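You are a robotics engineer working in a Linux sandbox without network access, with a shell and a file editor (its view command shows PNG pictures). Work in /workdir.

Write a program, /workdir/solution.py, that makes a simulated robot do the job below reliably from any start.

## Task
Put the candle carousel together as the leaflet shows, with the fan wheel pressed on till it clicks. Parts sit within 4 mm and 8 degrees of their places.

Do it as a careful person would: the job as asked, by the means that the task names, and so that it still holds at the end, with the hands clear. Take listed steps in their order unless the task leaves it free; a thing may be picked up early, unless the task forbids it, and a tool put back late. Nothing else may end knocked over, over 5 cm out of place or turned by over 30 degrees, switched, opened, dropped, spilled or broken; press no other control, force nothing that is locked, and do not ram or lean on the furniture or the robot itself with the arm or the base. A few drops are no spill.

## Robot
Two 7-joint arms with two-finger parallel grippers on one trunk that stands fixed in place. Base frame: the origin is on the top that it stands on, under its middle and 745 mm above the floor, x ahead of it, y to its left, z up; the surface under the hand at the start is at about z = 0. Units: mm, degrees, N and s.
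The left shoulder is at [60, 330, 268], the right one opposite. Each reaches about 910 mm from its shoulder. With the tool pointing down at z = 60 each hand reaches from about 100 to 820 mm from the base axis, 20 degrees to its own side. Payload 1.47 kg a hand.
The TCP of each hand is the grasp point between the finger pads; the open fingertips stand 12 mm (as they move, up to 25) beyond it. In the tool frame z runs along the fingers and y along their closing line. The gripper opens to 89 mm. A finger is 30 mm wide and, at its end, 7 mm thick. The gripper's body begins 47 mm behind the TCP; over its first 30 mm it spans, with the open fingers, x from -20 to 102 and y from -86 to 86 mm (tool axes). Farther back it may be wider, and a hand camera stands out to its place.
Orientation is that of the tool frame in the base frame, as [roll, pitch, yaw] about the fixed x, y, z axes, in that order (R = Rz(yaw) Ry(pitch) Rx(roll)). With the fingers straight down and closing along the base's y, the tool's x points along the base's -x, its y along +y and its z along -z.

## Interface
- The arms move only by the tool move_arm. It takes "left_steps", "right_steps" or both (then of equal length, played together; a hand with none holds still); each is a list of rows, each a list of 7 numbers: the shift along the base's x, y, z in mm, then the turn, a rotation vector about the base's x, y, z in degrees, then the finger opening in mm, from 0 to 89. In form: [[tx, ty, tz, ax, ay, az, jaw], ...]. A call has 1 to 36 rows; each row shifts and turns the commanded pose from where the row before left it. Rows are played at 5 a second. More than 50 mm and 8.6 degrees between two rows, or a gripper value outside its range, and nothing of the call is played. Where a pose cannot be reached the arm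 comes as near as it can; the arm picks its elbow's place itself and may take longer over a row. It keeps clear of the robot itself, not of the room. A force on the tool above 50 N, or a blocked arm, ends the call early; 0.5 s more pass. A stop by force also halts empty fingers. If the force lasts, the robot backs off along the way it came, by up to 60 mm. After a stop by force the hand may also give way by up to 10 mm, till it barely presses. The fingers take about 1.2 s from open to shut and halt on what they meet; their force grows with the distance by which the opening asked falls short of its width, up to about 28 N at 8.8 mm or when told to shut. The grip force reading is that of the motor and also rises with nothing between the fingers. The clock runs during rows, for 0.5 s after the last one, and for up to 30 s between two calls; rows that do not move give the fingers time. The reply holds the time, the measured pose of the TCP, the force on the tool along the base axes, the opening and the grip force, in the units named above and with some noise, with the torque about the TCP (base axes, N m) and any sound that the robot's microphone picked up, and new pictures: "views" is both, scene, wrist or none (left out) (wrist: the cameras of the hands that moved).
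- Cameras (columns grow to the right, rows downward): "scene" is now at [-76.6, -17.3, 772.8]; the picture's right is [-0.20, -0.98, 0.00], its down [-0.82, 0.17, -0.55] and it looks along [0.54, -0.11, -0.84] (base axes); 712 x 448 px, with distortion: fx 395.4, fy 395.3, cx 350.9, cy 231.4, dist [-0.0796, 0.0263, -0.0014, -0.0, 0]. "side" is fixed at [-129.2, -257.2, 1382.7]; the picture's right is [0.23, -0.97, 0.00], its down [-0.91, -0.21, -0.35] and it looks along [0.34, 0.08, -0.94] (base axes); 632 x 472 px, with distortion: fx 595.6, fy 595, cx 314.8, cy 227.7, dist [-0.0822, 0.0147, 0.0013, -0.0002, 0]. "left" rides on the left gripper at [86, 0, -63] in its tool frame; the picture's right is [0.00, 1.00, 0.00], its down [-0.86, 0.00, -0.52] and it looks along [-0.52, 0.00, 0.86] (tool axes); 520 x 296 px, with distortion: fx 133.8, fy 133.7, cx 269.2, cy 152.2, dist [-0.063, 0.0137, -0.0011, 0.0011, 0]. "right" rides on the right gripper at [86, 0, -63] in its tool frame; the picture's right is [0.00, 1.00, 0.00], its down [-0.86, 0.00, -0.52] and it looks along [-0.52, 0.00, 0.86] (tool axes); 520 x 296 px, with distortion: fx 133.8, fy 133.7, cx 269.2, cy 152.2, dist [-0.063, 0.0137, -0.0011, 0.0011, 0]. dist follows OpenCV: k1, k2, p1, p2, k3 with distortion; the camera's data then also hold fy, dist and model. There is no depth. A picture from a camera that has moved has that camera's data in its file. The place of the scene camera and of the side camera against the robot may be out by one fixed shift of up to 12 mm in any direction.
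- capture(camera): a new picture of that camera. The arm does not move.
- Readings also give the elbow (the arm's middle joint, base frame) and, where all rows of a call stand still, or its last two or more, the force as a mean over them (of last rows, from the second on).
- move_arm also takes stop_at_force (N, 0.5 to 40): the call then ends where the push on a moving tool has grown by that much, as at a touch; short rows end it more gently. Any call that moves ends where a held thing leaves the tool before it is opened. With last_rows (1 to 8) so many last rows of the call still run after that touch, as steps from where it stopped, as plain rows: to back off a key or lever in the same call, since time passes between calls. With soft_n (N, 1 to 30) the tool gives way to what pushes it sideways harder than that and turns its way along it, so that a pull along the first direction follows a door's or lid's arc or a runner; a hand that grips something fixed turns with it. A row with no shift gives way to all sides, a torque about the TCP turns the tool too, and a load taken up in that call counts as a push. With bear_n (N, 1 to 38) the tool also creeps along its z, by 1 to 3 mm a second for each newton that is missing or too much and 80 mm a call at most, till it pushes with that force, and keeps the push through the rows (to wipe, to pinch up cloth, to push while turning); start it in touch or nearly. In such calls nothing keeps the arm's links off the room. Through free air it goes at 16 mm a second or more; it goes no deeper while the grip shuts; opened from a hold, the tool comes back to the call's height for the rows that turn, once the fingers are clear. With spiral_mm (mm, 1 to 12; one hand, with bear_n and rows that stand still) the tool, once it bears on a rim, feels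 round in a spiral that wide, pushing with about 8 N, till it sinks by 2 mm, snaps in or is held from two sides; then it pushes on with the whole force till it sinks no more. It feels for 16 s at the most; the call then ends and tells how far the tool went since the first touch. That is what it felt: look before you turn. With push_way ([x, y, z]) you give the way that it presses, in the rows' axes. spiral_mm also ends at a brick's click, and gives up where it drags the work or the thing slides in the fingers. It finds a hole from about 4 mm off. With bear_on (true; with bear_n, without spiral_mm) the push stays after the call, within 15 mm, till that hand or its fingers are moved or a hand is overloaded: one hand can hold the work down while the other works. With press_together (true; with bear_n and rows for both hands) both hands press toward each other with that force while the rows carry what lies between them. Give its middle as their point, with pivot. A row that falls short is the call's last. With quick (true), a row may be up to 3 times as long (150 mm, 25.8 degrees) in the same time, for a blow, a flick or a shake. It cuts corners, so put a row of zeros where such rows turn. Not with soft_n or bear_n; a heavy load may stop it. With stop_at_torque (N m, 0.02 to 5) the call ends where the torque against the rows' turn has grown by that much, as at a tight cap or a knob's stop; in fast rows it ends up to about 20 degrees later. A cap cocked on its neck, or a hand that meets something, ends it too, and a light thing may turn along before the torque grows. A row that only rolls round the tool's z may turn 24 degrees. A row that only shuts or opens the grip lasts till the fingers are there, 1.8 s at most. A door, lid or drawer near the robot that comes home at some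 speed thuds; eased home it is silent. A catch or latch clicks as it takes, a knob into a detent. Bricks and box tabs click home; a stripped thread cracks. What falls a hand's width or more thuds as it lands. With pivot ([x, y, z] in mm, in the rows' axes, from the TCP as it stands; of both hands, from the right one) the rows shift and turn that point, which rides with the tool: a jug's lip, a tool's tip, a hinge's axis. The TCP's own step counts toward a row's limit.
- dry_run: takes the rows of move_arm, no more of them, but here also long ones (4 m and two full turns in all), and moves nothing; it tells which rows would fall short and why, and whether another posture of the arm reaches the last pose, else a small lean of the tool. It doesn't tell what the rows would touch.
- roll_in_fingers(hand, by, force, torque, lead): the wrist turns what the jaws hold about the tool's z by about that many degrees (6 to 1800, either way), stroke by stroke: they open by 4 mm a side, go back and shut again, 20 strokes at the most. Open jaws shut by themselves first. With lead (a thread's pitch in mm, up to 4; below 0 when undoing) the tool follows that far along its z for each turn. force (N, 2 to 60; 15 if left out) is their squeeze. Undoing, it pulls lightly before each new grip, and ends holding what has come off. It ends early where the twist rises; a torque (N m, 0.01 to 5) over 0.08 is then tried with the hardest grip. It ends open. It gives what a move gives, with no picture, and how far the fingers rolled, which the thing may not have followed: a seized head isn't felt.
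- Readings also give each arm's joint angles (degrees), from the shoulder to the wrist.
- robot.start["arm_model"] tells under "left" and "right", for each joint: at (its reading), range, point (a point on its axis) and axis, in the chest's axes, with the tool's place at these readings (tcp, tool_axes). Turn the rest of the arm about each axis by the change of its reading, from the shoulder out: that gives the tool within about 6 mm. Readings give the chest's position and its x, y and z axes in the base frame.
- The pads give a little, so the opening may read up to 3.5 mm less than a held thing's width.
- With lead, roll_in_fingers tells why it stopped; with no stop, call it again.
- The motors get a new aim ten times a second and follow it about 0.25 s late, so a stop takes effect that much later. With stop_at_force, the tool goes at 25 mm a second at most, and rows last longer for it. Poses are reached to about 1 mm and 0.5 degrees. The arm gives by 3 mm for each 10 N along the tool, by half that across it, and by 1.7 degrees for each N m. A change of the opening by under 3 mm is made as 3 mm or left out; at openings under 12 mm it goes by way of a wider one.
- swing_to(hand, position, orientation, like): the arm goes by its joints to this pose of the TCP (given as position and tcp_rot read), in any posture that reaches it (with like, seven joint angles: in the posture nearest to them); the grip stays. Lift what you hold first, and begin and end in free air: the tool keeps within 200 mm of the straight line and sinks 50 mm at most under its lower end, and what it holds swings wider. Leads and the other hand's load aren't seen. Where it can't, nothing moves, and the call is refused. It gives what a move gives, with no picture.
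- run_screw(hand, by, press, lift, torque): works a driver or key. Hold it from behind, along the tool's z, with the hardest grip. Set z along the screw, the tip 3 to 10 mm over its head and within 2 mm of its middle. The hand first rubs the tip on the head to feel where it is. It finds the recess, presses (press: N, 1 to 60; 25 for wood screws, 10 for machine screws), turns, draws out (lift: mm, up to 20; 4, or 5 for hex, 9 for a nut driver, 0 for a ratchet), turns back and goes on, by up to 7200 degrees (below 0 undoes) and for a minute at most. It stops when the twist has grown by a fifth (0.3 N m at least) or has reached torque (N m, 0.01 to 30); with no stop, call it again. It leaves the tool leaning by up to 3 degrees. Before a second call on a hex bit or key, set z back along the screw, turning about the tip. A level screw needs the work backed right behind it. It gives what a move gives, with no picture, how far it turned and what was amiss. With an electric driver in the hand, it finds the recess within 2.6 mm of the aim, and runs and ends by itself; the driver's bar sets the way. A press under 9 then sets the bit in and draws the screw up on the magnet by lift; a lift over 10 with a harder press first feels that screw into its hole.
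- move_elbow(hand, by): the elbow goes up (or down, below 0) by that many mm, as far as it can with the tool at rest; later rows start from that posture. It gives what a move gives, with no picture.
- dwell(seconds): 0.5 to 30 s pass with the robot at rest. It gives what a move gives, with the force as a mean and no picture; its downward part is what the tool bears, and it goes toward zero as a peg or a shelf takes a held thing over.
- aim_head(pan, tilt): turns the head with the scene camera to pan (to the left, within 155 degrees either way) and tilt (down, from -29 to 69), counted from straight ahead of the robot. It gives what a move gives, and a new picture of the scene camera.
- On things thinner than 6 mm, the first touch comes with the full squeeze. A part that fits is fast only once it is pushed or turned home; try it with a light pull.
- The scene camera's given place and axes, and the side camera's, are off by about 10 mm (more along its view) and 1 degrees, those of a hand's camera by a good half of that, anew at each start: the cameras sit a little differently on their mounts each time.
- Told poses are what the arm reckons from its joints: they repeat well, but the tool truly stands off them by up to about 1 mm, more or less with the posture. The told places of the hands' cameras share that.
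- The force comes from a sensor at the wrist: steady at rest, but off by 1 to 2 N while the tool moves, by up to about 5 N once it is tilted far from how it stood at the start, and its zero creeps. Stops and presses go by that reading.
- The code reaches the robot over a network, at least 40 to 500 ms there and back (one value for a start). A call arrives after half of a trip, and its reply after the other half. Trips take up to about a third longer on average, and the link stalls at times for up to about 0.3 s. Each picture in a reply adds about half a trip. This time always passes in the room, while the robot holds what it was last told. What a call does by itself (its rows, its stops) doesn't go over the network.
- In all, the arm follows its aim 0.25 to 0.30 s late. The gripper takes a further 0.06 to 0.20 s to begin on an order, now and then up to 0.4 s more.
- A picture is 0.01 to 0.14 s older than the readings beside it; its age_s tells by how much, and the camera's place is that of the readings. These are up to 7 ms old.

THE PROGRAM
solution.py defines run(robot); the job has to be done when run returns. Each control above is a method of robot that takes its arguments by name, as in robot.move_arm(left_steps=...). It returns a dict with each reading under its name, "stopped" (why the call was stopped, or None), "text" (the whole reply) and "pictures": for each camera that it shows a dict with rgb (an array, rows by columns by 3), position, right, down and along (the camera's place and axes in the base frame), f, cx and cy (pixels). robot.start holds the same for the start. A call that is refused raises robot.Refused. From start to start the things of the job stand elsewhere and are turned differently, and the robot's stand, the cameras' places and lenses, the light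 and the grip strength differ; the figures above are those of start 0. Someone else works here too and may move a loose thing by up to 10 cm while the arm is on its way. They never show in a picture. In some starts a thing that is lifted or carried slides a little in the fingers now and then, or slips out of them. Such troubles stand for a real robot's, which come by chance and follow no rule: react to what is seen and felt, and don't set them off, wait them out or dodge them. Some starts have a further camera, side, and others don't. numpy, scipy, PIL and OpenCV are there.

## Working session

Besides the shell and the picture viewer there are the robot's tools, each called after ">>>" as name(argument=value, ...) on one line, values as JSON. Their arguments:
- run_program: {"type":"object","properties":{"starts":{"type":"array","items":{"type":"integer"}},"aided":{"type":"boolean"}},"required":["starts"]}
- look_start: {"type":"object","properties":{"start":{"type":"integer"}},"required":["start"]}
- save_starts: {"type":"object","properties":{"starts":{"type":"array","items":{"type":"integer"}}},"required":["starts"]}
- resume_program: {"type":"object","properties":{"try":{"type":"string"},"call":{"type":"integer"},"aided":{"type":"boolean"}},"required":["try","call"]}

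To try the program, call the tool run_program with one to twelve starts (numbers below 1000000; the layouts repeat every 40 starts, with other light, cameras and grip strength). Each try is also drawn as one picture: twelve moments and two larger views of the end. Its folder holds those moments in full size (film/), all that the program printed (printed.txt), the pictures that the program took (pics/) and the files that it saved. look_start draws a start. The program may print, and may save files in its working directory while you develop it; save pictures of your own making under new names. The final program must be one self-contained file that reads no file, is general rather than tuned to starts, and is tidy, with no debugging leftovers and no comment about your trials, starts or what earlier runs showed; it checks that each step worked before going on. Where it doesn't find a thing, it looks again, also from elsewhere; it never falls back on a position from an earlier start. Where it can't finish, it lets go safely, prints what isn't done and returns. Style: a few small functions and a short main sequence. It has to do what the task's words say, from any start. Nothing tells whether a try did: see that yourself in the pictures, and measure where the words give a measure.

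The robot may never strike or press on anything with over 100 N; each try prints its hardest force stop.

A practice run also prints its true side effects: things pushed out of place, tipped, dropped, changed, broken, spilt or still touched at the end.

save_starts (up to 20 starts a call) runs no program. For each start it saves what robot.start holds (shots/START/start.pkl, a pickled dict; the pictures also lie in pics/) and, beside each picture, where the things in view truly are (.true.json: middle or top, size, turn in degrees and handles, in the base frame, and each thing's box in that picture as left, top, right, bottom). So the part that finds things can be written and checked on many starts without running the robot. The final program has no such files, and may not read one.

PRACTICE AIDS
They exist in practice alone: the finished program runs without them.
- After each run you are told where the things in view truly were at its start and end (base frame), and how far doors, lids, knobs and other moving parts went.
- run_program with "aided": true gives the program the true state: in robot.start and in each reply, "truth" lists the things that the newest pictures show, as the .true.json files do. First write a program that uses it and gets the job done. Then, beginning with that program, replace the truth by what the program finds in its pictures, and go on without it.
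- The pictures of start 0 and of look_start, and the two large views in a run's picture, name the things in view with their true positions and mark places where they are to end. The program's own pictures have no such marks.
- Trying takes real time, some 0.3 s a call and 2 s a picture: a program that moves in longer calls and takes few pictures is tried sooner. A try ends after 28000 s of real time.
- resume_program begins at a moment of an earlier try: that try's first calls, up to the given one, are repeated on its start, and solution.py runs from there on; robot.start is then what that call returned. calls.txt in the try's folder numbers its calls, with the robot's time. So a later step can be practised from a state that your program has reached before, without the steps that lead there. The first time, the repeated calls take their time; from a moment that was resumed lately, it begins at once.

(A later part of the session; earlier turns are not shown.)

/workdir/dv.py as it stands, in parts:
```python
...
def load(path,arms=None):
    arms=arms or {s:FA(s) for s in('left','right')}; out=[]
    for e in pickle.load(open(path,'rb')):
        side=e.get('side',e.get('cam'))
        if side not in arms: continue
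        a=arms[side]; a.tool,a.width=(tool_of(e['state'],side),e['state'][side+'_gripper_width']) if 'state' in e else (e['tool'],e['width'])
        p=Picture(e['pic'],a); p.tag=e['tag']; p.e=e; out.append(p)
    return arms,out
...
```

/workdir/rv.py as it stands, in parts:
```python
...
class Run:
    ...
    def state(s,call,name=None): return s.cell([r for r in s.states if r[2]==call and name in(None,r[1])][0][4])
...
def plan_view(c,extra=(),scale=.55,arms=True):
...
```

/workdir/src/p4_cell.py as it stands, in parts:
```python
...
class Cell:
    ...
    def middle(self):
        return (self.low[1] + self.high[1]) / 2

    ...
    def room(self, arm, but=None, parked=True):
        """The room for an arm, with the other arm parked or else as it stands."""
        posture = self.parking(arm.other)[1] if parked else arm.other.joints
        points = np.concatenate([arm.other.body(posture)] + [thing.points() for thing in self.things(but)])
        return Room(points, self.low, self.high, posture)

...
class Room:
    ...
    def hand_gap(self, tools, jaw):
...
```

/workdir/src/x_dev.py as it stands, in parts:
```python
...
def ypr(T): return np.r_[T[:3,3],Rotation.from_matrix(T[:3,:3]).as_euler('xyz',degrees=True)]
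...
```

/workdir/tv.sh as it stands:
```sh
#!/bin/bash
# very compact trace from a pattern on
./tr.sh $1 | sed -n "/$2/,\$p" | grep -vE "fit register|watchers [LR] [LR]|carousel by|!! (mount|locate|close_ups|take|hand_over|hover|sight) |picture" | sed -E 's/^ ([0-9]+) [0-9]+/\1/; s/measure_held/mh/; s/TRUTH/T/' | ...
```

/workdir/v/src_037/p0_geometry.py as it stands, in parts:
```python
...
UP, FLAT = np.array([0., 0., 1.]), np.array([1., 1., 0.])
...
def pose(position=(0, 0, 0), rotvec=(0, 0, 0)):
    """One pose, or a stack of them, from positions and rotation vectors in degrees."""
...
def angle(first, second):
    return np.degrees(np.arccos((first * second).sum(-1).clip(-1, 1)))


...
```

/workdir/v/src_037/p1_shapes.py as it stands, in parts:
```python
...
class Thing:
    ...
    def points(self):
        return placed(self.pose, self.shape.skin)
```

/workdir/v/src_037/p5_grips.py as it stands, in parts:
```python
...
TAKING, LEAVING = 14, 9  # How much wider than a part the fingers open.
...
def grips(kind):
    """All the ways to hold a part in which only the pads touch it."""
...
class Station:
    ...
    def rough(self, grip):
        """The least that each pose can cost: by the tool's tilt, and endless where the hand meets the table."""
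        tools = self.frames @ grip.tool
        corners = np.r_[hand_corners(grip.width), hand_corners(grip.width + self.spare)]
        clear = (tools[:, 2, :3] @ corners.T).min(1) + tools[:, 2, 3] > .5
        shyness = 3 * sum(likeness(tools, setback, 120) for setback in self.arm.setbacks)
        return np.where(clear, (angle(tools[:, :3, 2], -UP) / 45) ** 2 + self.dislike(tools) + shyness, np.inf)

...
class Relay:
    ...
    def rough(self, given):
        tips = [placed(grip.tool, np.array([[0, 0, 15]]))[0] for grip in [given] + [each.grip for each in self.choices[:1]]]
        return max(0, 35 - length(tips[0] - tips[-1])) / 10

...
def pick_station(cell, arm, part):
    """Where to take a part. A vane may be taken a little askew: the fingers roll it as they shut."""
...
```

```bash
cd /workdir; cat src/p7_work.py
```

```text
# ---------------------------------------------------------------- handling

def take(cell, arm, part, choice):
    """Shut the fingers on a part, after a last look at it."""
    grip, tool, planned = choice.grip, choice.frame @ choice.grip.tool, part.pose
    travel(cell, arm, backed(tool, grip.standoff), choice.joints)
    arm.set_jaw(grip.width + TAKING)
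    pictures, slack = [arm.picture()], (4, 4, .3, .3, .3, 3)
    if arm.other.held:
        pictures, slack = pictures + [arm.other.picture()], (4, 4, 4, 6, 6, 6)
        measure_held(cell, arm.other, pictures)
    where, score = fit(part.shape, part.pose, cell.views(pictures, part), (5, 4, 3, 2, 2, 1.5), slack)
    if score < .2 or length(step_between(planned, where) * [1, 1, 1, .6, .6, .6]) > 10:
        raise Trouble(f'the {part.kind} is not where it was')
    tool = where @ inverse(planned) @ tool
    arm.approach(backed(tool, grip.standoff - 22))
    arm.glide(tool, pace=3, stop_at_force=5)
    if apart(arm.tool, tool) < 3.5:
        arm.set_jaw(0)
    if arm.jaw or not -5 < arm.width - grip.width < 5:
        width = arm.width
        arm.set_jaw(grip.width + TAKING)
        arm.glide(backed(tool, grip.standoff), pace=10)
        raise Trouble(f'the fingers missed the {part.kind}: they stood at {width:.0f} mm')
    arm.grip = grip._replace(width=max(arm.width, grip.width - 1.5))
    arm.hold(part, tool @ inverse(grip.tool))


def let_go(arm):
    """Open the fingers and draw them off the part."""
    arm.held = None
    arm.set_jaw(arm.grip.width + LEAVING + 1)
    arm.glide(backed(arm.aim, arm.grip.standoff), pace=10)


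def ways_into_the_open(cell, part):
    """Shifts along the table that take a part away from the things beside it, the best first."""
    points, around = CHANCE.choice(part.points(), 150), np.concatenate([thing.points() for thing in cell.things(part)])
    plan = Room(around[around[:, 2] > points[:, 2].min() + 4] * FLAT, (120, cell.low[1], -np.inf), cell.high)
    shifts = np.concatenate([ring(distance, 0, range(0, 360, 15))[:, :3, 3] for distance in range(40, 250, 40)])
    shifts = shifts @ cell.part('rack').pose[:3, :3].T
    gaps = plan.gap((points * FLAT + np.linspace(0, shifts, 25)[:, :, None])[..., None, :])
    merits = gaps.mean(2) + gaps.min(2) - 200 * np.maximum.accumulate((gaps < 3).mean(2))
    gains = merits[-1] - merits[0] - length(shifts) / 10
    return shifts[np.argsort(-gains)[:min(20, (gains > 0).sum())]]


def pushes(arm, room, part, shift, count=4000):
    """Poses with one fingertip just behind a part, for pushing it by this shift: the tools, their postures and their costs."""
    way, own, quarters = unit(shift), Room(part.points()), CHANCE.integers(4, size=count)
    tips = CHANCE.choice(part.points(), count) - 16 * way - 3 * UP + CHANCE.uniform(-12, 12, (count, 3)) * FLAT
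    fingers = pose(tips, CHANCE.normal(0, 15, (count, 3)) * FLAT) @ pointing_down(bearing(way) + 90 * quarters)
    tools = fingers @ pose((0, CHANCE.choice([-1, 1]) * (PUSHING / 2 + 3), -tip_reach(PUSHING)))
    costs = abs(np.cross(tips - part.middle(), way)[:, 2]) / 8 - quarters % 2
    behind = (placed(tools, hand_corners(PUSHING))[..., 2].min(1) > 2) & (own.hand_gap(tools, PUSHING) > 3)
    bites = sum(own.hand_gap(shifted(tools[behind], 12 * way + height * UP), PUSHING) == 0 for height in (2.5, 5, 8))
    tools, costs = tools[behind][bites > 0], (costs[behind] - bites)[bites > 0]
    if not len(tools):
        return [], [], []
    joints, strain = arm.reach(tools)
    last, end_strain = arm.follow(shifted(tools, shift), joints, 10)
    gaps = [room.hand_gap(shifted(tools, done), PUSHING) for done in np.linspace(0, shift, int(length(shift) / 25) + 2)]
    gaps = np.min([*gaps, room.link_gap(arm, joints), room.link_gap(arm, last)], 0)
    return tools, joints, np.where(gaps > 1.5, costs + (strain + end_strain) / 40 - gaps.clip(0, 6) / 2, np.inf)


def shove(cell, part):
    """Push a part that is hemmed in into the open. One that stands upright is left alone at first."""
    arm = cell.nearer_arm(part.middle())
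    if angle(part.pose[:3, 2], UP) < 20 and len(arm.setbacks) < 2:
        return
    for shift in ways_into_the_open(cell, part):
        tools, joints, costs = pushes(arm, cell.room(arm, part), part, shift)
        if min(costs, default=np.inf) < 2:
            park(cell, arm.other)
            arm.set_jaw(PUSHING)
            best = visit(cell, arm, raised(tools, 35), joints, costs)
            if best is not None and not arm.glide(tools[best], pace=3, stop_at_force=4):
                arm.glide(shifted(tools[best], shift), pace=5, stop_at_force=6)
                part.pose = shifted(part.pose, (arm.tool - tools[best])[:3, 3] * FLAT)
                arm.glide(shifted(arm.aim, 40 * UP - 4 * unit(shift)), pace=10)
            return


def pick_up(cell, part, step):
    try:
        choice, arm = plan_pick(cell, part, step)
        park(cell, arm.other)
        take(cell, arm, part, choice)
    except Trouble:
        shove(cell, part)
        raise
    if arm.glide(raised(arm.aim, LIFT), pace=4, stop_at_force=12):
        let_go(arm)
        raise Trouble(f'the {part.kind} is stuck')


def random_frames(arm, tilts, low, high, count=3000):
    """Poses of a held part with the tool in a box, tilted toward the other arm's side."""
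    heading, tilt, yaw = CHANCE.uniform((-130, tilts[0], 0), (-50, tilts[1], 360), (count, 3)).T
    tools = pose(CHANCE.uniform(low, high, (count, 3))) @ turn('z', arm.sign * heading) @ turn('y', -tilt) @ pointing_down(yaw)
    return tools @ inverse(arm.grip.tool)


def meetings(cell, giver, choice):
    """Places for the hands to meet, off the carousel: the giver's poses and postures, their costs, and the taker's choices."""
    taker, part = giver.other, giver.held
    frames = random_frames(giver, (10, 95), (170, cell.middle() - 330, 170), (480, cell.middle() + 330, 340))
    turns = choice.frame[CHANCE.choice(len(choice.frame), len(frames))]
    gives, takes = frames @ giver.grip.tool, frames @ turns @ choice.grip.tool
    near = (1 - length(frames[:, :2, 3] - cell.part('base').pose[:2, 3]) / 220).clip(0)
    shared = 2 * near + frames[:, 2, 3] / 200 + taker.sign * takes[:, 1, 2]
    leans = (angle(gives[:, :3, 2], -UP) / 45) ** 2 + (angle(takes[:, :3, 2], -UP) / 45) ** 2
    best = np.argsort(shared + leans)[:250]
    best = best[np.argsort(shared[best] + leans[best] + (giver.reach(gives[best])[1] + taker.reach(takes[best])[1]) / 20)[:36]]
    giving, postures = Station(giver, cell.room(giver), frames[best], LEAVING, LIFT).rate(giver.grip)
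    taking, joints = Station(taker, cell.room(taker), (frames @ turns)[best], TAKING, LIFT).rate(choice.grip)
    crowded = cell.room(giver).gap(placed(frames[best], part.shape.skin[::5])) < 30
    choices = [choice._replace(frame=frame, joints=posture) for frame, posture in zip((frames @ turns)[best], joints)]
    return gives[best], postures, shared[best] + giving + taking + 9 * crowded, choices


def hand_over(cell, giver, step):
    """Pass the part to the other hand, which takes it so that it can be seated. If it cannot, the part is laid down."""
    taker, part = giver.other, giver.held
    choice = Relay(cell, taker, step).best(giver.grip)
    if choice.grip is None:
        put_down(cell, giver)
        raise Trouble(f'the other hand cannot take the {part.kind}')
    park(cell, taker)
    tools, postures, costs, choices = meetings(cell, giver, choice)
    meeting = visit(cell, giver, tools, postures, costs)
    if meeting is None:
        raise Trouble('there is no place for the hands to meet')
    take(cell, taker, part, choices[meeting])
    let_go(giver)
    park(cell, giver)


def put_down(cell, arm):
    """Lay the held part on its side on a free spot of the table, or lower it where it is if there is none."""
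    shape, room = arm.held.shape, cell.room(arm)
    frames = random_frames(arm, (-45, 45), (130, cell.low[1] + 170, 0), (500, cell.high[1] - 170, 0))
    frames[:, 2, 3] += 2 - placed(frames, shape.corners[::3])[..., 2].min(1)
    middles = placed(frames, shape.middle[None])[:, 0]
    dislike = middles[:, 2] / 10 - 3 * abs(frames[:, 2, 1]) + (shape.radius + 60 - room.tree.query(middles)[0]).clip(0) / 10
    costs, joints = Station(arm, room, frames, LEAVING, LIFT, lambda tools: dislike).rate(arm.grip)
    attempt(park, cell, arm.other)
    visit(cell, arm, raised(frames @ arm.grip.tool, LIFT), joints, costs)
    arm.glide(raised(arm.aim, -lowest(arm, arm.aim) - 5), pace=2.5, stop_at_force=4)
    let_go(arm)


# ---------------------------------------------------------------- seating

def pecks(tool):
    """Offsets at which to feel for a hole, the likeliest first. The hand's camera is least sure along its own view."""
    grid = np.array([(1.8 * (i + j % 2 / 2), 1.5 * j, 0) for i in range(-4, 5) for j in range(-2, 3)])
    return placed(turn('z', bearing(tool[:3, 1]) + 90), grid[np.argsort(length(grid * (1, 1.7, 0)))])


def hover(cell, arm, step):
    """Bring the held part over a free seat. Returns the seat and the arms that see it, or None if the grip will not do."""
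    for _ in range(4):
        choice = seat_station(cell, arm, step, arm.held).best(arm.grip)
        if choice.cost > 9:
            return None
        seated = choice.frame @ arm.grip.tool
        go(cell, arm, raised(seated, step.depth + HOVER), choice.joints)
        arms = watchers(cell, arm, raised(choice.frame, step.depth)[:3, 3], seated)
        seat = sight(cell, arms, step, choice.frame)
        if length(step_between(raised(seat, step.depth + HOVER), arm.held.pose)) < 8:
            return seat, arms
    raise Trouble(f'the {step.kind} does not come to rest over its seat')


def sight(cell, arms, step, seat):
    """Measure the first arm's part against its seat. Returns the seat."""
    pictures, parent = [arm.picture() for arm in arms], cell.part(step.parent)
    seat = inverse(parent.pose) @ seat
    track(cell, step.parent, pictures)
    seat = parent.pose @ seat
    if max([register(cell, picture, parent, raised(seat, step.depth)[:3, 3]) for picture in pictures]) < .22:
        raise Trouble(f'the {step.parent} is not seen in its place')
    measure_held(cell, arms[0], pictures)
    return seat


def lower(arm, seat, depth):
    """Lower the held part till it rests; once it is in, give way to the hole. Returns its height over the seat."""
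    part = arm.held
    arm.glide(raised(arm.aim, seat[2, 3] - 3 - part.pose[2, 3]), pace=1, stop_at_force=3)
    height = part.pose[2, 3] - seat[2, 3]
    if height > depth + 1.5:  # It has met the rim early, so it sits lower in the fingers than was thought.
        arm.hold(part, raised(part.pose, depth - height))
    elif 1.5 < height < depth - 1:
        arm.play(np.zeros((12, 6)), bear_n=5, soft_n=1.5, push_way=[0, 0, -1])
    return part.pose[2, 3] - seat[2, 3]


def feel_peg(arm, seat, depth):
    """A vane looks much the same either way up. If its peg points down, it touches the hub beside the socket."""
    beside = seat @ pose((6, 0, 0)) @ arm.grip.tool
    arm.approach(raised(beside, depth + HOVER - 6))
    touched = arm.glide(raised(beside, 3), pace=1.5, stop_at_force=3)
    arm.glide(raised(beside, depth + HOVER - 6), pace=10)
    if not touched:
        arm.hold(arm.held, arm.held.pose @ pose((0, 0, 32), (180, 0, 0)))
        raise Trouble('the vane is upside down')


def insert(cell, arms, step, seat):
    """Feel the held part into its seat, with a new look whenever some pecks have failed."""
    arm = arms[0]
    for count in (1, 7, 23):
        clearance = HOVER - 6
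        for offset in pecks(arm.tool)[:count]:
            arm.approach(shifted(seat, offset + (step.depth + clearance) * UP) @ arm.grip.tool)
            height, clearance = lower(arm, seat, step.depth), 4
            if height < min(step.depth / 2 - 1, 4):
                return
            arm.glide(raised(arm.aim, step.depth + clearance - height), pace=10)
        arm.glide(raised(seat, step.depth + HOVER) @ arm.grip.tool)
        seat = sight(cell, arms, step, seat)
    raise Trouble(f'the {step.kind} does not go in')


def is_seated(cell, part):
    """Count a part as built if it sits in one of its seats."""
    for seat in seats_under(cell, part):
        cell.loose.remove(part)
        cell.built.append(Thing(part.kind, seat))
        return True
    return False


def confirm(cell, arms, step, part):
    """Look at a part that was just let go. If it is not clearly seated, it is the next to get a closer look."""
    pictures = [arm.picture() for arm in arms]
    track(cell, step.parent, pictures)
    cell.loose.remove(part)
    views = cell.views(pictures)
    seen = levelled(examine(part.kind, part.pose, views), views)
    cell.loose.insert(0, seen)
    if not (len(arms) > 1 and is_seated(cell, seen)):
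        cell.loose[0] = part


def mount(cell, step):
    """One go at putting a part into its place, from wherever the last go has left things."""
    if not cell.holder():
        part = locate(cell, step.kind)
        if is_seated(cell, part):
            return
        pick_up(cell, part, step)
    for _ in range(3):
        arm, part = cell.holder(), cell.holder().held
        if ready := hover(cell, arm, step):
            seat, arms = ready
            if step.kind == 'vane':
                feel_peg(arm, seat, step.depth)
            insert(cell, arms, step, seat)
            let_go(arm)
            return confirm(cell, arms, step, part)
        hand_over(cell, arm, step)
    raise Trouble(f'no hand can seat the {step.kind}')


def press_wheel(cell):
    """Press on the hub with shut fingers until the wheel clicks."""
    arm = cell.nearer_arm(cell.part('wheel').middle())
    on_hub = pointing_down(-90 * arm.sign) @ pose((0, 0, -tip_reach(0)))
    go(cell, arm, shifted(on_hub, cell.part('wheel').pose[:3, 3] + 40 * UP))
    arm.set_jaw(0)
    track(cell, 'wheel', [arm.picture()])
    hub = shifted(on_hub, cell.part('wheel').pose[:3, 3])
    arm.approach(raised(hub, 8))
    arm.rest()
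    zero, clicks = arm.force, arm.clicks
    arm.glide(raised(hub, -5), pace=1.5, stop_at_force=4)
    for _ in range(30):
        if arm.clicks > clicks or (arm.force - zero)[2] > 38:
            break
        drift = .6 * step_between(arm.tool, hub)[:2]
        arm.play([[*drift, -1.5, 0, 0, 0], np.zeros(6), np.zeros(6)])
    arm.glide(raised(hub, 15), pace=3)
    arm.glide(raised(hub, 50))
    if arm.clicks == clicks:
        raise Trouble('the wheel did not click')


# ---------------------------------------------------------------- the job

def assemble(cell, step):
    """Do one step of the leaflet. A part that keeps giving trouble is put down and taken anew."""
    troubles = 0
    for _ in range(2 * len(step.seats) + 16):
        if not free_seats(cell, step):
            return step.kind != 'wheel' or any(attempt(press_wheel, cell) for _ in range(3))
        worked = attempt(mount, cell, step)
        for arm in cell.arms:
            arm.setbacks = [] if worked else arm.setbacks + [arm.goal]
        troubles = troubles + 1 if cell.holder() else 0
        if troubles > 2:
            attempt(put_down, cell, cell.holder())
    return False


def run(robot):
    cell = Cell(robot)
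    steps = list(STEPS)
    if attempt(survey, cell):
        while steps and assemble(cell, steps[0]):
            steps.pop(0)
    if cell.holder():
        attempt(put_down, cell, cell.holder())
    for arm in cell.arms:
        attempt(park, cell, arm)
    print('Not done: ' + ', '.join(step.kind for step in steps) if steps else 'The carousel is complete.')
```

```bash
cd /workdir; cat src/p6_look.py; cat src/p3_arm.py
```

```text
# ---------------------------------------------------------------- looking

def overview(cell, jitter=0, height=250):
    """Pictures of the whole table from this height, or from higher up where something is in the way."""
    half, pictures = cell.high[1] - cell.middle(), []
    for arm in cell.arms:
        room = cell.room(arm)
        for x, y in ((260, .1), (440, .1), (440, .41), (260, .41), (260, .72), (440, .72)):
            tool = pose((x, cell.middle() + arm.sign * y * half, height)) @ pointing_down(-90 * arm.sign)
            tool = nudged(tool, jitter * CHANCE.uniform(-1, 1, 6) * [60, 20, 0, 0, 0, 50])
            tools = raised(tool + np.zeros((6, 1, 1)), np.arange(0, 180, 30)[:, None])
            try:
                go(cell, arm, tools[room.hand_gap(tools, 89).argmax()])
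                arm.set_jaw(89)
                pictures.append(arm.picture())
            except Trouble as trouble:
                print('A view is left out:', trouble)
    return pictures


def calibrate(cell, arm, base, pictures):
    """Find out how a hand camera truly sits, from close pictures of the base. Returns the base."""
    pictures = [picture for picture in pictures if picture.arm is arm]
    for x, y, z, yaw, tilt in ((0, 0, 105, -100, 0), (0, 0, 105, -40, 0), (0, 0, 105, 50, 0), (-40, 60, 135, -50, 25)):
        above = pose((*base.pose[:2, 3] + [x, arm.sign * y], 230)) @ pointing_down(arm.sign * yaw, tilt)
        go(cell, arm, above)
        arm.glide(raised(above, z - 230), pace=5, stop_at_force=5)
        pictures.append(arm.picture())
        arm.glide(above)
    views = cell.views(pictures, base)
    where, _ = fit(base.shape, base.pose, views, (16, 12, 8, 6), UPRIGHT / [3, 3, 1, 1, 1, 3000], calibrate=True)
    where = examine('base', where, views).pose
    return Thing('base', *fit(base.shape, where, views, (4, 3, 3, 2, 2, 1.5, 1.5, 1.5), UPRIGHT, calibrate=True))


def find_furniture(cell, kind, pictures):
    views = cell.views(pictures)
    poses = search(kind, views, (100, cell.low[1], 0), (*cell.high[:2], 30))
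    return max((examine(kind, where, views) for where in poses[:2]), key=lambda thing: thing.sure)


def find_parts(cell, pictures):
    """Find all the parts that are not yet in their places. Those by the base come first, before the carousel overhangs them."""
    kinds = collections.Counter(KIT) - collections.Counter(thing.kind for thing in cell.built)
    cell.loose = find(kinds.elements(), pictures, cell.fixed + cell.built, cell.table, *cell.over_table(140))
    cell.loose.sort(key=lambda part: length(part.middle() - cell.part('base').middle()))


def survey(cell):
    """Get to know the table, the cameras, the furniture and the parts."""
    for arm in cell.arms:
        unfold(cell, arm)
    for jitter in (0, 1, 1):
        pictures = overview(cell, jitter)
        cell.table = find_table(pictures)
        base = find_furniture(cell, 'base', pictures)
        bases = [calibrate(cell, arm, base, pictures) for arm in cell.arms]
        if min(each.sure for each in bases) > .3 and apart(bases[0].pose, bases[1].pose) < 5:
            break
    else:
        raise Trouble('the base is not found')
    cell.table = find_table(pictures)
    cell.set_walls(*np.sort(cell.table[:, :2], 0)[2], np.sort(cell.table[:, 1])[1])
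    cell.built.append(bases[0])
    for kind in ('rack', 'tray', 'leaflet'):
        cell.fixed.append(find_furniture(cell, kind, pictures))
    cell.fixed.append(Thing('stand', cell.fixed[-1].pose))
    find_parts(cell, pictures)


def vantages(arm, room, spots, distance, liked):
    """Poses for a close look at some spots: the tools, their postures, their costs and their directions from there."""
    middle = (spots.min(0) + spots.max(0)) / 2
    yaw, tilt, far = np.array(list(itertools.product(range(0, 360, 20), (liked, liked + 20, liked + 40), (1, 1.35, 1.9)))).T
    retreats = pose(np.outer(far * distance, (.276, 0, -.961)) - EYE)
    tools = pose(middle) @ pointing_down(yaw + CHANCE.uniform(0, 20), tilt) @ retreats
    eyes = placed(tools, EYE[None])
    rays = spots + unit(eyes - spots) * np.arange(12, 140, 4)[:, None, None, None]
    hidden = (room.tree.query(rays, distance_upper_bound=3)[0] < 3).any(0).mean(1)
    joints, strain = arm.reach(tools)
    folded = (-45 - joints[:, 1]).clip(0) + (joints[:, 3] - 160).clip(0)  # A folded arm swings its elbow out by itself.
    costs = 3 * far + 6 * hidden + (tilt - liked) / 40 + strain / 20 + folded / 5
    return tools, joints, np.where(room.arm_gap(arm, tools, joints) > 20, costs, np.inf), unit(eyes[:, 0] - middle)


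def visit(cell, arm, tools, joints, costs):
    """Travel to the cheapest of these poses that there is a way to. Returns its number, or None."""
    for best in np.argsort(costs)[:min(5, np.isfinite(costs).sum())]:
        try:
            travel(cell, arm, tools[best], joints[best])
            return best
        except NoWay:
            continue
    return None


def close_ups(cell, part, count=2):
    """Pictures of a part from nearby and from different sides, as far as there is room."""
    arm = cell.nearer_arm(part.middle())
    park(cell, arm.other)
    spots = CHANCE.choice(part.points(), 30)
    tools, joints, costs, sides = vantages(arm, cell.room(arm), spots, 1.2 * part.shape.radius + 105, -30)
    pictures = []
    while len(pictures) < count and (best := visit(cell, arm, tools, joints, costs)) is not None:
        pictures.append(arm.picture())
        costs = costs + 6 * (1 - angle(sides, sides[best]) / 70).clip(0)
    return pictures


def watchers(cell, arm, mouth, seated):
    """Bring the other hand's camera beside a seat, out of the way of the work. Returns the arms that see the seat."""
    points = arm.held.points()
    spots = [CHANCE.choice(points[points[:, 2] < points[:, 2].min() + height], 12) for height in (15, 45)]
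    spots = np.concatenate([*spots, mouth + CHANCE.normal((0, 0, 3), (3, 3, 0), (12, 3))])
    tools, joints, costs, sides = vantages(arm.other, cell.room(arm.other, parked=False), spots, 150, -45)
    for tool in (seated, backed(seated, arm.grip.standoff)):
        swept = Room(arm.body(arm.joints) + (tool - arm.tool)[:3, 3], posture=arm.joints)
        costs[swept.arm_gap(arm.other, tools, joints) < 18] = np.inf
    placed_well = visit(cell, arm.other, tools, joints, costs - 4 * abs(sides @ arm.tool[:3, 1])) is not None
    return [arm, arm.other] if placed_well else [arm]


def levelled(part, views):
    """The part set upright, if the views agree with that."""
    if angle(part.pose[:3, 2], UP) < 15:
        upright = nudged(part.pose @ pose(part.shape.middle), np.r_[0, 0, 0, np.degrees(np.cross(part.pose[:3, 2], UP))])
        where, score = fit(part.shape, upright @ pose(-part.shape.middle), views, (2, 1.5, 1.5), (30, 30, 30, .01, .01, 30))
        if score > fit(part.shape, part.pose, views, (1.5,))[1] - .04:
            part.pose = where
    return part


def look_closer(cell, part):
    """Measure a loose part from close by, or find it round about. Returns None if it is not to be seen."""
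    for _ in range(3):
        pictures, aim = close_ups(cell, part), part.middle()
        if not pictures:
            break
        cell.loose.remove(part)
        views, kinds = cell.views(pictures), wanted(cell, part.kind)
        offers = [levelled(examine(kind, part.pose, views), views) for kind in kinds]
        if seats_under(cell, offers[0]):
            cell.loose.append(offers[0])
            return offers[0]
        if max(offer.sure for offer in offers) < .55:
            low, high = np.clip([aim * FLAT - 140, aim + 140], *cell.over_table(aim[2] + 80))
            offers += [levelled(offer, views) for offer in find(kinds, pictures, cell.things(), cell.table, low, high)]
        part = max(offers, key=lambda offer: offer.sure)
        if part.sure < .35:
            return None
        cell.loose.append(part)
        if length(part.middle() - aim) < 25:
            return part
    return None


def wanted(cell, kind):
    """This kind, and the one that may be taken for it while that is still loose."""
    return [kind] + [twin for twin in TWINS if kind in TWINS and twin != kind and all(thing.kind != twin for thing in cell.built)]


def candidates(cell, kind):
    """What may be a part of this kind: the known parts, then those and the faint traces that new looks over the table show."""
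    for height in (None, 250, 180):
        traces = []
        if height:
            pictures = overview(cell, 1, height)
            find_parts(cell, pictures)
            traces = search(kind, cell.views(pictures), *cell.over_table(140))
            traces = traces[length((traces - cell.part('base').pose)[:, :2, 3]) > 130][:3]
        yield from [thing for each in wanted(cell, kind) for thing in cell.loose if thing.kind == each]
        for where in traces:
            cell.loose.append(Thing(kind, where))
            yield cell.loose[-1]


def locate(cell, kind):
    """A loose part of this kind, well measured."""
    for candidate in candidates(cell, kind):
        part = look_closer(cell, candidate)
        if part and part.kind == kind:
            return part
    raise Trouble(f'no {kind} is to be seen')


def move_carousel(cell, reference, measured):
    """Shift all that is built with one of its parts, and turn what turns with that part."""
    step = step_between(reference.pose, measured)
    about = pose(reference.pose[:3, 3])
    for thing in cell.built:
        spin = step[5] * ((thing.kind in SPINNING) == (reference.kind in SPINNING))
        thing.pose = shifted(about @ turn('z', spin) @ inverse(about) @ thing.pose, step[:3] * FLAT)


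def track(cell, kind, pictures):
    """Measure where the carousel stands and how it is turned, by one of its parts."""
    reference = cell.part(kind)
    views = cell.views(pictures, reference)
    spins = np.array([0, -10, 10, -22, 22, -45, 45] if kind in SPINNING else [0])
    slack = UPRIGHT / [6, 6, 1, 1, 1, 6]
    fits = [fit(reference.shape, reference.pose @ turn('z', spin), views, (6, 4, 3, 2, 2, 1.5), slack) for spin in spins]
    where, score = fits[np.argmax([score for _, score in fits] - abs(spins) / 2000)]
    if score > .25:
        move_carousel(cell, reference, where)
    elif kind != 'base':
        track(cell, 'base', pictures)
    else:
        centre = reference.pose[:3, 3]
        base = examine('base', search('base', views, centre - (200, 200, 0), centre + (200, 200, 30))[0], views)
        if base.sure > .4:
            choices = base.pose @ turn('z', [0, 120, 240])
            move_carousel(cell, reference, choices[angle(choices[:, :3, 0], reference.pose[:3, 0]).argmin()])


def register(cell, picture, thing, spot):
    """Correct a picture's place, so that it shows a thing round a spot just where it is taken to be. Returns how well it does."""
    views = cell.views([picture], thing)
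    where, score = fit(thing.shape, thing.pose, views, (3, 2, 1.5, 1.5), (2, 2, .01, .01, .01, .01), near=spot)
    picture.told, picture.tool = shifted([picture.told, picture.tool], thing.pose[:3, 3] - where[:3, 3])
    return score


def measure_held(cell, arm, pictures):
    """Measure how the part sits in the fingers. Only a second camera can tell whether it has slid or tipped."""
    part, axes = arm.held, arm.tool[:3, :3]
    views = [view for view in cell.views(pictures, part) if view.outline(part.shape, part.pose)]
    if len(views) < 2:
        slips, slack = [part.pose], (.5, 1, .1, .1, .1, .1)
    else:
        pad, slack = arm.tool @ pose((0, 0, 15)), (3, 2, 3, .7, 2, .7)
        tips = pad @ turn('y', [0, -7, 7, -15, 15, -28, 28]) @ inverse(pad)
        slips = [tip @ raised(part.pose, -slide) for slide in (0, 5, 10) for tip in tips]
    if views:
        poses = np.array([fit(part.shape, slip, views, (4, 3, 2, 2, 1.5), slack, axes)[0] for slip in slips])
        scores = np.array([[fit(part.shape, where, [view], (1.5,))[1] for view in views] for where in poses])
        merits = scores.mean(1) + .15 * contrast(views, poses, part.shape.probes(300, 8))
        best = np.argmax(merits + .06 * (np.arange(len(poses)) == 0))
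        if scores[best].max() > .2:
            arm.hold(part, poses[best])


# ---------------------------------------------------------------- arms

LINK_RADIUS = 60
BALL = LINK_RADIUS * unit(CHANCE.normal(size=(60, 3)))


class Arm:
    """One arm: its readings, its kinematics and its plain moves."""

    def __init__(self, robot, side):
        self.robot, self.side = robot, side
        self.sign = 1 if side == 'left' else -1
        model = robot.start['arm_model'][side]
        chest = np.eye(4)
        chest[:3] = np.c_[np.transpose(robot.start['chest axes']), robot.start['chest position']]
        self.zero = np.array(model['at'], float)
        self.limits = np.array(model['range'], float).T
        self.limits[0, [1, 5]] = -80, 5  # The elbow stays high and the wrist never flips.
        self.pivots = placed(chest, np.array(model['point'], float))
        self.axes = unit(np.array(model['axis'], float) @ chest[:3, :3].T)
        self.flange = np.eye(4)
        self.flange[:3] = np.c_[np.transpose(model['tool_axes']), model['tcp']]
        self.flange = chest @ self.flange
        self.mount_error = np.eye(4)
        self.table_colour = self.wall = self.other = self.held = self.grip = None
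        self.jaw, self.clicks, self.setbacks = 89., 0, []
        self.read(robot.start)
        self.goal = self.tool

    def read(self, reply, aim=np.eye(4)):
        """Take in a reply. The hand's aim is steadier than its reading, so moves start from it where the two agree."""
        self.tool = pose(reply[self.side + '_position'])
        self.tool[:3, :3] = Rotation.from_euler('xyz', reply[self.side + '_tcp_rot'], degrees=True).as_matrix()
        self.aim = aim if length(step_between(aim, self.tool)) < 1.3 and not reply['stopped'] else self.tool
        self.force = np.array(reply[self.side + '_wrist_force'], float)
        self.width = reply[self.side + '_gripper_width']
        self.joints = np.array(reply[self.side + '_joint angles'], float)
        self.clicks += any(sound in reply['text'].partition('heard')[2] for sound in ('snap', 'click'))
        if self.held:
            self.held.pose = self.tool @ inverse(self.grip.tool)
            if self.width < max(self.grip.width - 5, self.grip.width / 3) or 'left the tool' in str(reply['stopped']):
                part, self.held = self.held, None
                part.pose = raised(part.pose, -part.points()[:, 2].min())
                raise Trouble(f'the {part.kind} slipped out')
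        return reply

    def hold(self, part, where):
        """Take note that the hand holds a part, which has this pose now."""
        self.held, part.pose = part, where
        self.grip = self.grip._replace(tool=inverse(where) @ self.tool)

    def chain(self, joints):
        """Tool poses, joint places and joint axes for a stack of joint angles."""
        frame, places, axes = np.tile(np.eye(4), (len(joints), 1, 1)), [], []
        turns = pose(rotvec=(joints - self.zero).T[..., None] * self.axes[:, None])
        for pivot, axis, joint in zip(self.pivots, self.axes, turns):
            places.append(placed(frame, pivot[None])[:, 0])
            axes.append(frame[:, :3, :3] @ axis)
            frame = frame @ shifted(joint, pivot - joint[:, :3, :3] @ pivot)
        return frame @ self.flange, np.stack(places, 1), np.stack(axes, 1)

    def spine(self, joints):
        """Points along the middle of the links, from the elbow to the wrist."""
        tools, places, axes = self.chain(joints)
        elbow, wrist, along = places[:, 3], places[:, 4], axes[:, 4]
        bend = wrist + ((elbow - wrist) * along).sum(1, keepdims=True) * along
        housing = elbow - 45 * axes[:, 3], elbow + 45 * axes[:, 3]
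        return np.stack([places[:, 2], *housing, *np.linspace(bend, wrist, 9), backed(tools, 235)[:, :3, 3]], 1)

    def marks(self, joints):
        """Points along the upper arm, and points on the hand, for a stack of joint angles."""
        tools, places, _ = self.chain(joints)
        upper = np.linspace(places[:, 0], places[:, 2], 5, axis=1)
        hand = placed(tools, np.array([(0, 0, 0), (0, 0, -120), (0, 0, -235), (75, 0, -80)]))
        return np.concatenate([upper, upper[:, :1] - 80 * UP], 1), np.concatenate([hand, places[:, 4:5]], 1)

    def hand(self):
        return Thing('hand', self.tool, shape=hand_shape(round(self.width)))

    def body(self, joints):
        """Points all over the arm in this posture; as it stands, with its load."""
        if joints is self.joints:
            load = [thing.points() for thing in (self.hand(), self.held) if thing]
        else:
            load = [placed(self.chain(joints[None])[0][0], hand_shape(89).skin)]
        spine = self.spine(joints[None])[0]
        spine = np.r_[spine, np.linspace(self.pivots[0], spine[0], 6)]
        return np.concatenate([*(spine[:, None] + BALL), *load])

    def follow(self, goals, joints, rounds=25):
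        """Joint angles for the goals, from these on, and how strained each posture is. The elbow shuns the wall."""
        weights = np.array([1, 1, 1, 5, 5, 5, .2])
        for _ in range(rounds):
            tools, places, axes = self.chain(joints)
            beyond = (self.sign * (places[:, 2, 1:2] - self.wall) + LINK_RADIUS + 50).clip(0)
            error = np.c_[step_between(tools, goals), -self.sign * beyond] * weights
            levers = np.radians(np.cross(axes, tools[:, None, :3, 3] - places))
            elbow = np.radians(np.cross(axes, places[:, 2:3] - places))[..., 1] * (np.arange(7) < 2) * (beyond > 0)
            jacobian = np.dstack([levers, axes, elbow]) * weights
            tight = joints - np.clip(joints, self.limits[0] + 25, self.limits[1] - 25)
            stiffness = .2 + (tight / 15) ** 2
            pull = jacobian @ error[..., None] - (stiffness * tight / 3 + .1 * joints * (np.arange(7) == 2))[..., None]
            change = np.linalg.solve(jacobian @ np.swapaxes(jacobian, 1, 2) + stiffness[..., None] * np.eye(7), pull)[..., 0]
            change *= 25 / np.maximum(25, abs(change).max(1, keepdims=True))
            joints = np.clip(joints + change, self.limits[0] + 6, self.limits[1] - 6)
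        wrist = (abs(joints[:, 4]) - 80).clip(0) / 4 + (45 - joints[:, 5]).clip(0) + abs(joints[:, 6]) / 50
        strain = length(tight) + .5 * abs(joints[:, 2]) + wrist
        return joints, np.where(length(error[:, :6]) < 4, strain, np.inf)

    def reach(self, goals):
        """The least strained elbow-up posture for each goal, and its strain."""
        heading = bearing(backed(goals, 150)[:, :3, 3] - self.pivots[0])
        twist = (bearing(goals[:, :3, 1]) - heading + 270) % 360 - 180
        seeds = np.array([[0, -10, 0, 120, roll, bend, 0] for roll, bend in ((0, 60), (70, 55), (-70, 55))])
        seeds = seeds[:, None] + self.sign * (np.outer(-heading, np.eye(7)[0]) + np.outer(.9 * twist, np.eye(7)[6]))
        joints, strain = self.follow(np.tile(goals, (3, 1, 1)), seeds.reshape(-1, 7))
        best = strain.reshape(3, -1).argmin(0) * len(goals) + np.arange(len(goals))
        return joints[best], strain[best]

    def play(self, steps, **options):
        rows = [[*map(float, step), float(self.jaw)] for step in steps]
        try:
            reply = self.robot.move_arm(**{self.side + '_steps': rows}, **options)
        except self.robot.Refused as refusal:
            raise Trouble(f'the robot refused a move: {refusal}') from refusal
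        return self.read(reply, functools.reduce(nudged, np.array(steps), self.aim))

    def glide(self, goal, pace=35, **options):
        """Move along a straight line. Returns why the move was stopped, if it was."""
        step = step_between(self.aim, goal)
        count = int(max(length(step[:3]) / pace, length(step[3:]) / 8)) + 1
        for first in range(0, count, 36):
            stopped = self.play([step / count] * min(36, count - first), **options)['stopped']
            if stopped:
                return stopped
        return None

    def approach(self, goal):
        """Move slowly to a pose close by that has to be reached."""
        for _ in range(2):
            if not self.glide(goal, pace=12) and apart(self.tool, goal) < 1.3:
                return
        if apart(self.tool, goal) > 2.5:
            raise Trouble(f'the {self.side} hand did not get to its place')

    def arrived(self, goal, stopped):
        if stopped:
            raise Trouble(f'the {self.side} hand was held up: {stopped}')
        return length(step_between(self.tool, goal)) < 5

    def cross(self, goal):
        """Move along a straight line that is taken to be free. Returns whether the robot went all the way."""
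        return self.arrived(goal, length(step_between(self.tool, goal)) > 3 and self.glide(goal))

    def swing(self, joints):
        """Move by the joints, in short stretches so that the way is the planned one. Returns whether that worked."""
        for posture in np.linspace(self.joints, joints, int(abs(joints - self.joints)[:6].max() / 50) + 2)[1:]:
            way = self.chain(np.linspace(self.joints, posture, int(abs(posture - self.joints).sum() / 16) + 2))[0]
            angles = Rotation.from_matrix((way[-1] @ turn('x', .02))[:3, :3]).as_euler('xyz', degrees=True)
            try:
                reply = self.robot.swing_to(hand=self.side, position=way[-1, :3, 3].tolist(),
                                            orientation=angles.tolist(), like=posture.tolist())
                arrived = self.arrived(way[-1], self.read(reply, way[-1])['stopped'])
            except self.robot.Refused:
                arrived = all(map(self.cross, way[1:]))
            if not arrived:
                return False
        return True

    def rest(self, **options):
        return self.play(np.zeros((2, 6)), **options)

    def set_jaw(self, jaw):
        if jaw != self.jaw:
            self.jaw = jaw
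            self.play(np.zeros((3, 6)))

    def picture(self):
        return Picture(self.rest(views='wrist')['pictures'][self.side], self)
```

```bash
cd /workdir; export OMP_NUM_THREADS=1; cat > a39.py <<'E'
from rv import *
r=Run('041_start220')
print([(s[1],s[2]) for s in r.states if 300<s[2]<420])
c=r.state(335,'pick_up')
part=[t for t in c.loose if t.kind=='post']
for p in part: print(ypr(p.pose).round(1), p.middle().round(1), p.points()[:,2].min())
print(ypr(c.part('tray').pose).round(1), ypr(c.part('base').pose).round(1))
p=[q for q in part if abs(q.pose[2,2])<.5][0]
cv2.imwrite('v/m.png',plan_view(c))
for a in c.arms:
    st=pick_station(c,a,p)
    best=[]
    for g in grips('post'):
        tools=st.frames@g.tool
        ok=np.isfinite(st.rough(g))&(angle(tools[:,:3,2],-UP)<35)
        if ok.any():
            g1=st.room.hand_gap(tools[ok],g.width); g2=st.room.hand_gap(tools[ok],g.width+TAKING)
            best.append((np.minimum(g1,g2).max(),g.cost,g.tool[:3,3].round(1)))
    best.sort(key=lambda x:-x[0]); print(a.side,best[:5])
E
python a39.py; cat runs/041_start220/printed.txt | head -30; ./tv.sh 041_start220 "mount post" | head -50
```

```text
[('pick_up', 302), ('hover', 309), ('mount', 311), ('pick_up', 323), ('mount', 329), ('pick_up', 335), ('mount', 335), ('pick_up', 340), ('mount', 340), ('pick_up', 347), ('mount', 347), ('pick_up', 357), ('mount', 357), ('pick_up', 365), ('mount', 365), ('pick_up', 375), ('mount', 375), ('pick_up', 383), ('mount', 383), ('pick_up', 388), ('mount', 388), ('pick_up', 392), ('mount', 392), ('pick_up', 399), ('mount', 399), ('pick_up', 405), ('mount', 405), ('pick_up', 409), ('mount', 409), ('pick_up', 417), ('mount', 417)]
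[468.4 240.1  29.3  89.6 -75.2   8.3] [477.1 177.2  29.4] 20.299554745968912
[400.8 192.1  -0.   -0.    0.   -0.1] [392.9 -58.3  -0.   -0.    0.    4.6]
left [(np.float64(2.3883814811706543), 3.008622448979592, array([19.7,  0. , 80. ])), (np.float64(2.3883814811706543), 3.008622448979592, array([-19.7,   0. ,  80. ])), (np.float64(2.3767471313476562), 2.2586224489795916, array([19.7,  0. , 75. ])), (np.float64(2.3767471313476562), 2.2586224489795916, array([-19.7,   0. ,  75. ])), (np.float64(2.364339828491211), 2.0086224489795916, array([19.7,  0. , 70. ]))]
right [(np.float64(2.3883814811706543), 3.008622448979592, array([19.7,  0. , 80. ])), (np.float64(2.3883814811706543), 3.008622448979592, array([-19.7,   0. ,  80. ])), (np.float64(2.3767471313476562), 2.2586224489795916, array([19.7,  0. , 75. ])), (np.float64(2.3767471313476562), 2.2586224489795916, array([-19.7,   0. ,  75. ])), (np.float64(2.364339828491211), 2.0086224489795916, array([19.7,  0. , 70. ]))]
Trouble: the post slipped out
Trouble: there is no room to grip the post
Trouble: there is no room to grip the post
Trouble: there is no room to grip the post
Trouble: there is no room to grip the post
Trouble: there is no room to grip the post
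Trouble: there is no room to grip the post
Trouble: there is no room to grip the post
Trouble: there is no room to grip the post
Trouble: there is no room to grip the post
Trouble: there is no room to grip the post
Trouble: there is no room to grip the post
Trouble: there is no room to grip the post
Trouble: there is no room to grip the post
Trouble: there is no room to grip the post
Trouble: there is no room to grip the post
Trouble: there is no room to grip the post
Trouble: there is no room to grip the post
Trouble: there is no room to grip the post
Not done: post, crown, candle, wheel, vane, finial
calls 446 pics 107 real 642 cpu 167 built 6
219 mount post
231 seen post[434.9 225.1 7.5 0. 0. -133.2] s0.59
231 plan -> cost 0.5 w18 tip[-1.9 0. 95.2] z[-0.2 0. -1. ] lean 10 L
234 fit take [-0.8 0.5 0. 0. 0. 0.1] 0.41
237 hold L w17.5 [-0.9 0.2 0.2 -26.8 0.3 -153.4] 
244 hold L w17.5 [1.4 0.2 0.1 0.3 0.4 0.1] 
mh-> 246 lower -> 0.44
250 seen post[456.7 -53.9 128.6 179.9 0.3 -28.9] s0.25
250 mount post
260 seen post[456.2 -52.8 5. 0. 0. -21.7] s0.41
260 SEATED
260 mount post
267 seen post[499.6 225.7 7.6 0. 0. -152.2] s0.56
267 plan -> cost 0.5 w18 tip[-1.9 0. 95.2] z[-0.2 0. -1. ] lean 10 L
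272 fit take [0.6 0.8 0. 0. 0. 0. ] 0.33
275 hold L w17.1 [1. 0.2 0.2 -18.8 0.4 -104.7] 
283 hold L w17.1 [0.4 -1.5 2.5 0. 0.5 0. ] 
mh-> 286 SHORT L [0.6 0.8 -10.6 0.2 0.2 0. ] [42.7 28.6 18.3 95.4 -14.3 67.7 -18.6]
286 lower -> 0.41
290 seen post[365.9 -116.9 2. 0. 0. -80.2] s0.32
290 SEATED
290 mount post
302 seen post[469.5 279.8 7.9 0. 0. 159.1] s0.64
302 plan -> cost 0.8 w18 tip[0. 0. 95.] z[0. 0. -1.] lean 0 L
305 fit take [1.1 0.1 0. 0. 0. 0. ] 0.36
308 hold L w17.5 [1.1 0.3 0. 0.3 0.3 170.2] 
311 stopped: swing_to stopped (left hand): the held thing left the tool; the commanded pose is now the measured one
311 !! travel the post slipped out
311 mount post
317 seen post[468.2 220.5 0.5 0. 0. 8.7] s-0.76
317 find post vane-> post[473.1 235.7 31.2 92.6 77.8 30.2] s0.81
317 seen post[473.1 235.7 31.2 92.6 77.8 30.2] s0.81
323 seen post[471.7 236.6 29.6 -105. 89.3 -167. ] s0.78
323 !! plan_pick there is no room to grip the post
323 shove post[471.7 236.6 29.6 -105. 89.3 -167. ] s0.78
329 mount post
335 seen post[440.9 241.7 29.6 -96.4 85.8 -164.2] s-0.37
335 find post vane-> post[468.4 240.1 29.3 89.6 -75.2 8.3] s0.80
335 seen post[468.4 240.1 29.3 89.6 -75.2 8.3] s0.80
335 !! plan_pick there is no room to grip the post
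335 shove post[468.4 240.1 29.3 89.6 -75.2 8.3] s0.80
335 mount post
340 seen post[468.1 239.8 29.4 90.8 -73.6 7.3] s0.80
340 !! plan_pick there is no room to grip the post
340 shove post[468.1 239.8 29.4 90.8 -73.6 7.3] s0.80
340 mount post
347 seen post[468.5 240. 29. 89.6 -70.3 8.2] s0.79
347 !! plan_pick there is no room to grip the post
347 shove post[468.5 240. 29. 89.6 -70.3 8.2] s0.79
347 mount post
```

View /workdir/runs/041_start220/film.png

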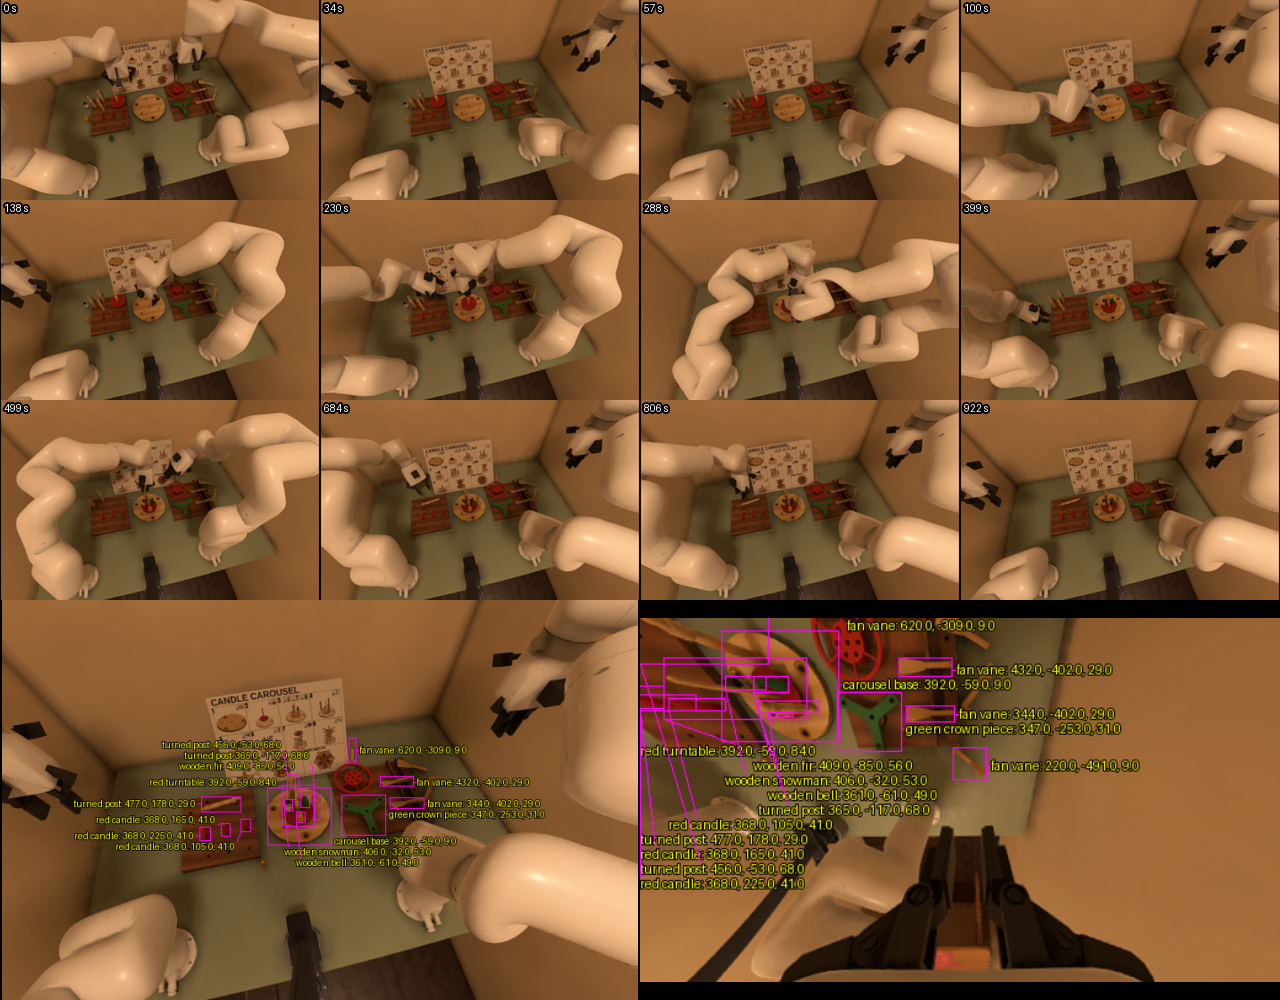

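```bash
cd /workdir; export OMP_NUM_THREADS=1; cat > a39.py <<'E'
from rv import *
r=Run('041_start220')
c=r.state(335,'pick_up')
p=[q for q in c.loose if q.kind=='post'][0]
a=c.arms[0]
st=pick_station(c,a,p)
print(len(grips('post')))
t=time.time()
rough=np.array([g.cost+st.rough(g).min() for g in grips('post')])
order=np.argsort(rough)[:300]
res=[(k,rough[k],st.best(grips('post')[k]).cost) for k in order]
print(time.time()-t)
print([(n,round(a,1),round(b,1)) for n,(k,a,b) in enumerate(res) if np.isfinite(b)][:20])
import collections
E
python a39.py; sed -n 1,40p fake.py; ls shots | head -3; python - <<'E'
import json,glob
for f in sorted(glob.glob('/workdir/shots/0/pics/*scene*.true.json')+glob.glob('/workdir/shots/0/*scene*.true.json'))[:1]:
    for t in json.load(open(f)): print(t)
E
```

```text
1247
0.425976037979126
[]
# offline planning helpers
import pickle,time,sys,os
exec(''.join(open('/workdir/src/'+f).read() for f in sorted(os.listdir('/workdir/src')) if f[0]=='p'))
np.set_printoptions(suppress=True,precision=1,linewidth=170)
def ypr(T): return np.r_[T[:3,3],Rotation.from_matrix(T[:3,:3]).as_euler('xyz',degrees=True)]
def tilt(T): return np.degrees(np.arccos(np.clip(T[2,2],-1,1)))
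class Fake:
    class Refused(Exception): pass
    def __init__(s,n): s.start=pickle.load(open(f'/workdir/shots/{n}/start.pkl','rb'))
def fake_cell(n):
    things,table=pickle.load(open(f'/workdir/v/th{n}.pkl','rb')); c=Cell(Fake(n)); things=[Thing(t.kind,t.pose,t.sure) for t in things]
    c.table=table; c.set_walls(*table.max(0)[:2],table[:,1].min())
    c.fixed=[t for t in things if t.kind in('robot','rack','tray','leaflet','stand')]; c.built=[t for t in things if t.kind=='base']; c.loose=[t for t in things if t.kind in KIT]
    return c
def gdesc(g):
    z=g.tool[:3,2]; tip=placed(g.tool,np.array([[0,0,tip_reach(g.width)]]))[0]
    return 'c%.1f w%.0f tip%s z%s x%s'%(g.cost,g.width,tip.round().astype(int),z.round(1),g.tool[:3,0].round(1))
class Kin(Fake):
    """teleporting robot"""
    def __init__(s,n):
        super().__init__(n); s.st=dict(s.start); s.arms={k:Arm(s,k) for k in('left','right')}; s.calls=0; s.arms['left'].wall=2000; s.arms['right'].wall=-2000
    def put(s,side,q,w=None):
        a=s.arms[side]; T=a.chain(q[None])[0][0]; s.calls+=1
        s.st.update({side+'_position':T[:3,3],side+'_tcp_rot':Rotation.from_matrix(T[:3,:3]).as_euler('xyz',degrees=True),side+'_joint angles':q,'stopped':None})
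        if w is not None: s.st[side+'_gripper_width']=w
        a.read(s.st); return dict(s.st)
    def move_arm(s,**k):
        side='left' if 'left_steps' in k else 'right'; a=s.arms[side]; T=a.tool; q=a.joints
        for r in k[side+'_steps']: T=nudged(T,np.array(r[:6])); q=a.follow(T[None],q[None],4)[0][0]
        return s.put(side,q,r[6])
    def swing_to(s,hand,position,orientation,like): return s.put(hand,np.array(like))
0
1
10
time_s
things
```

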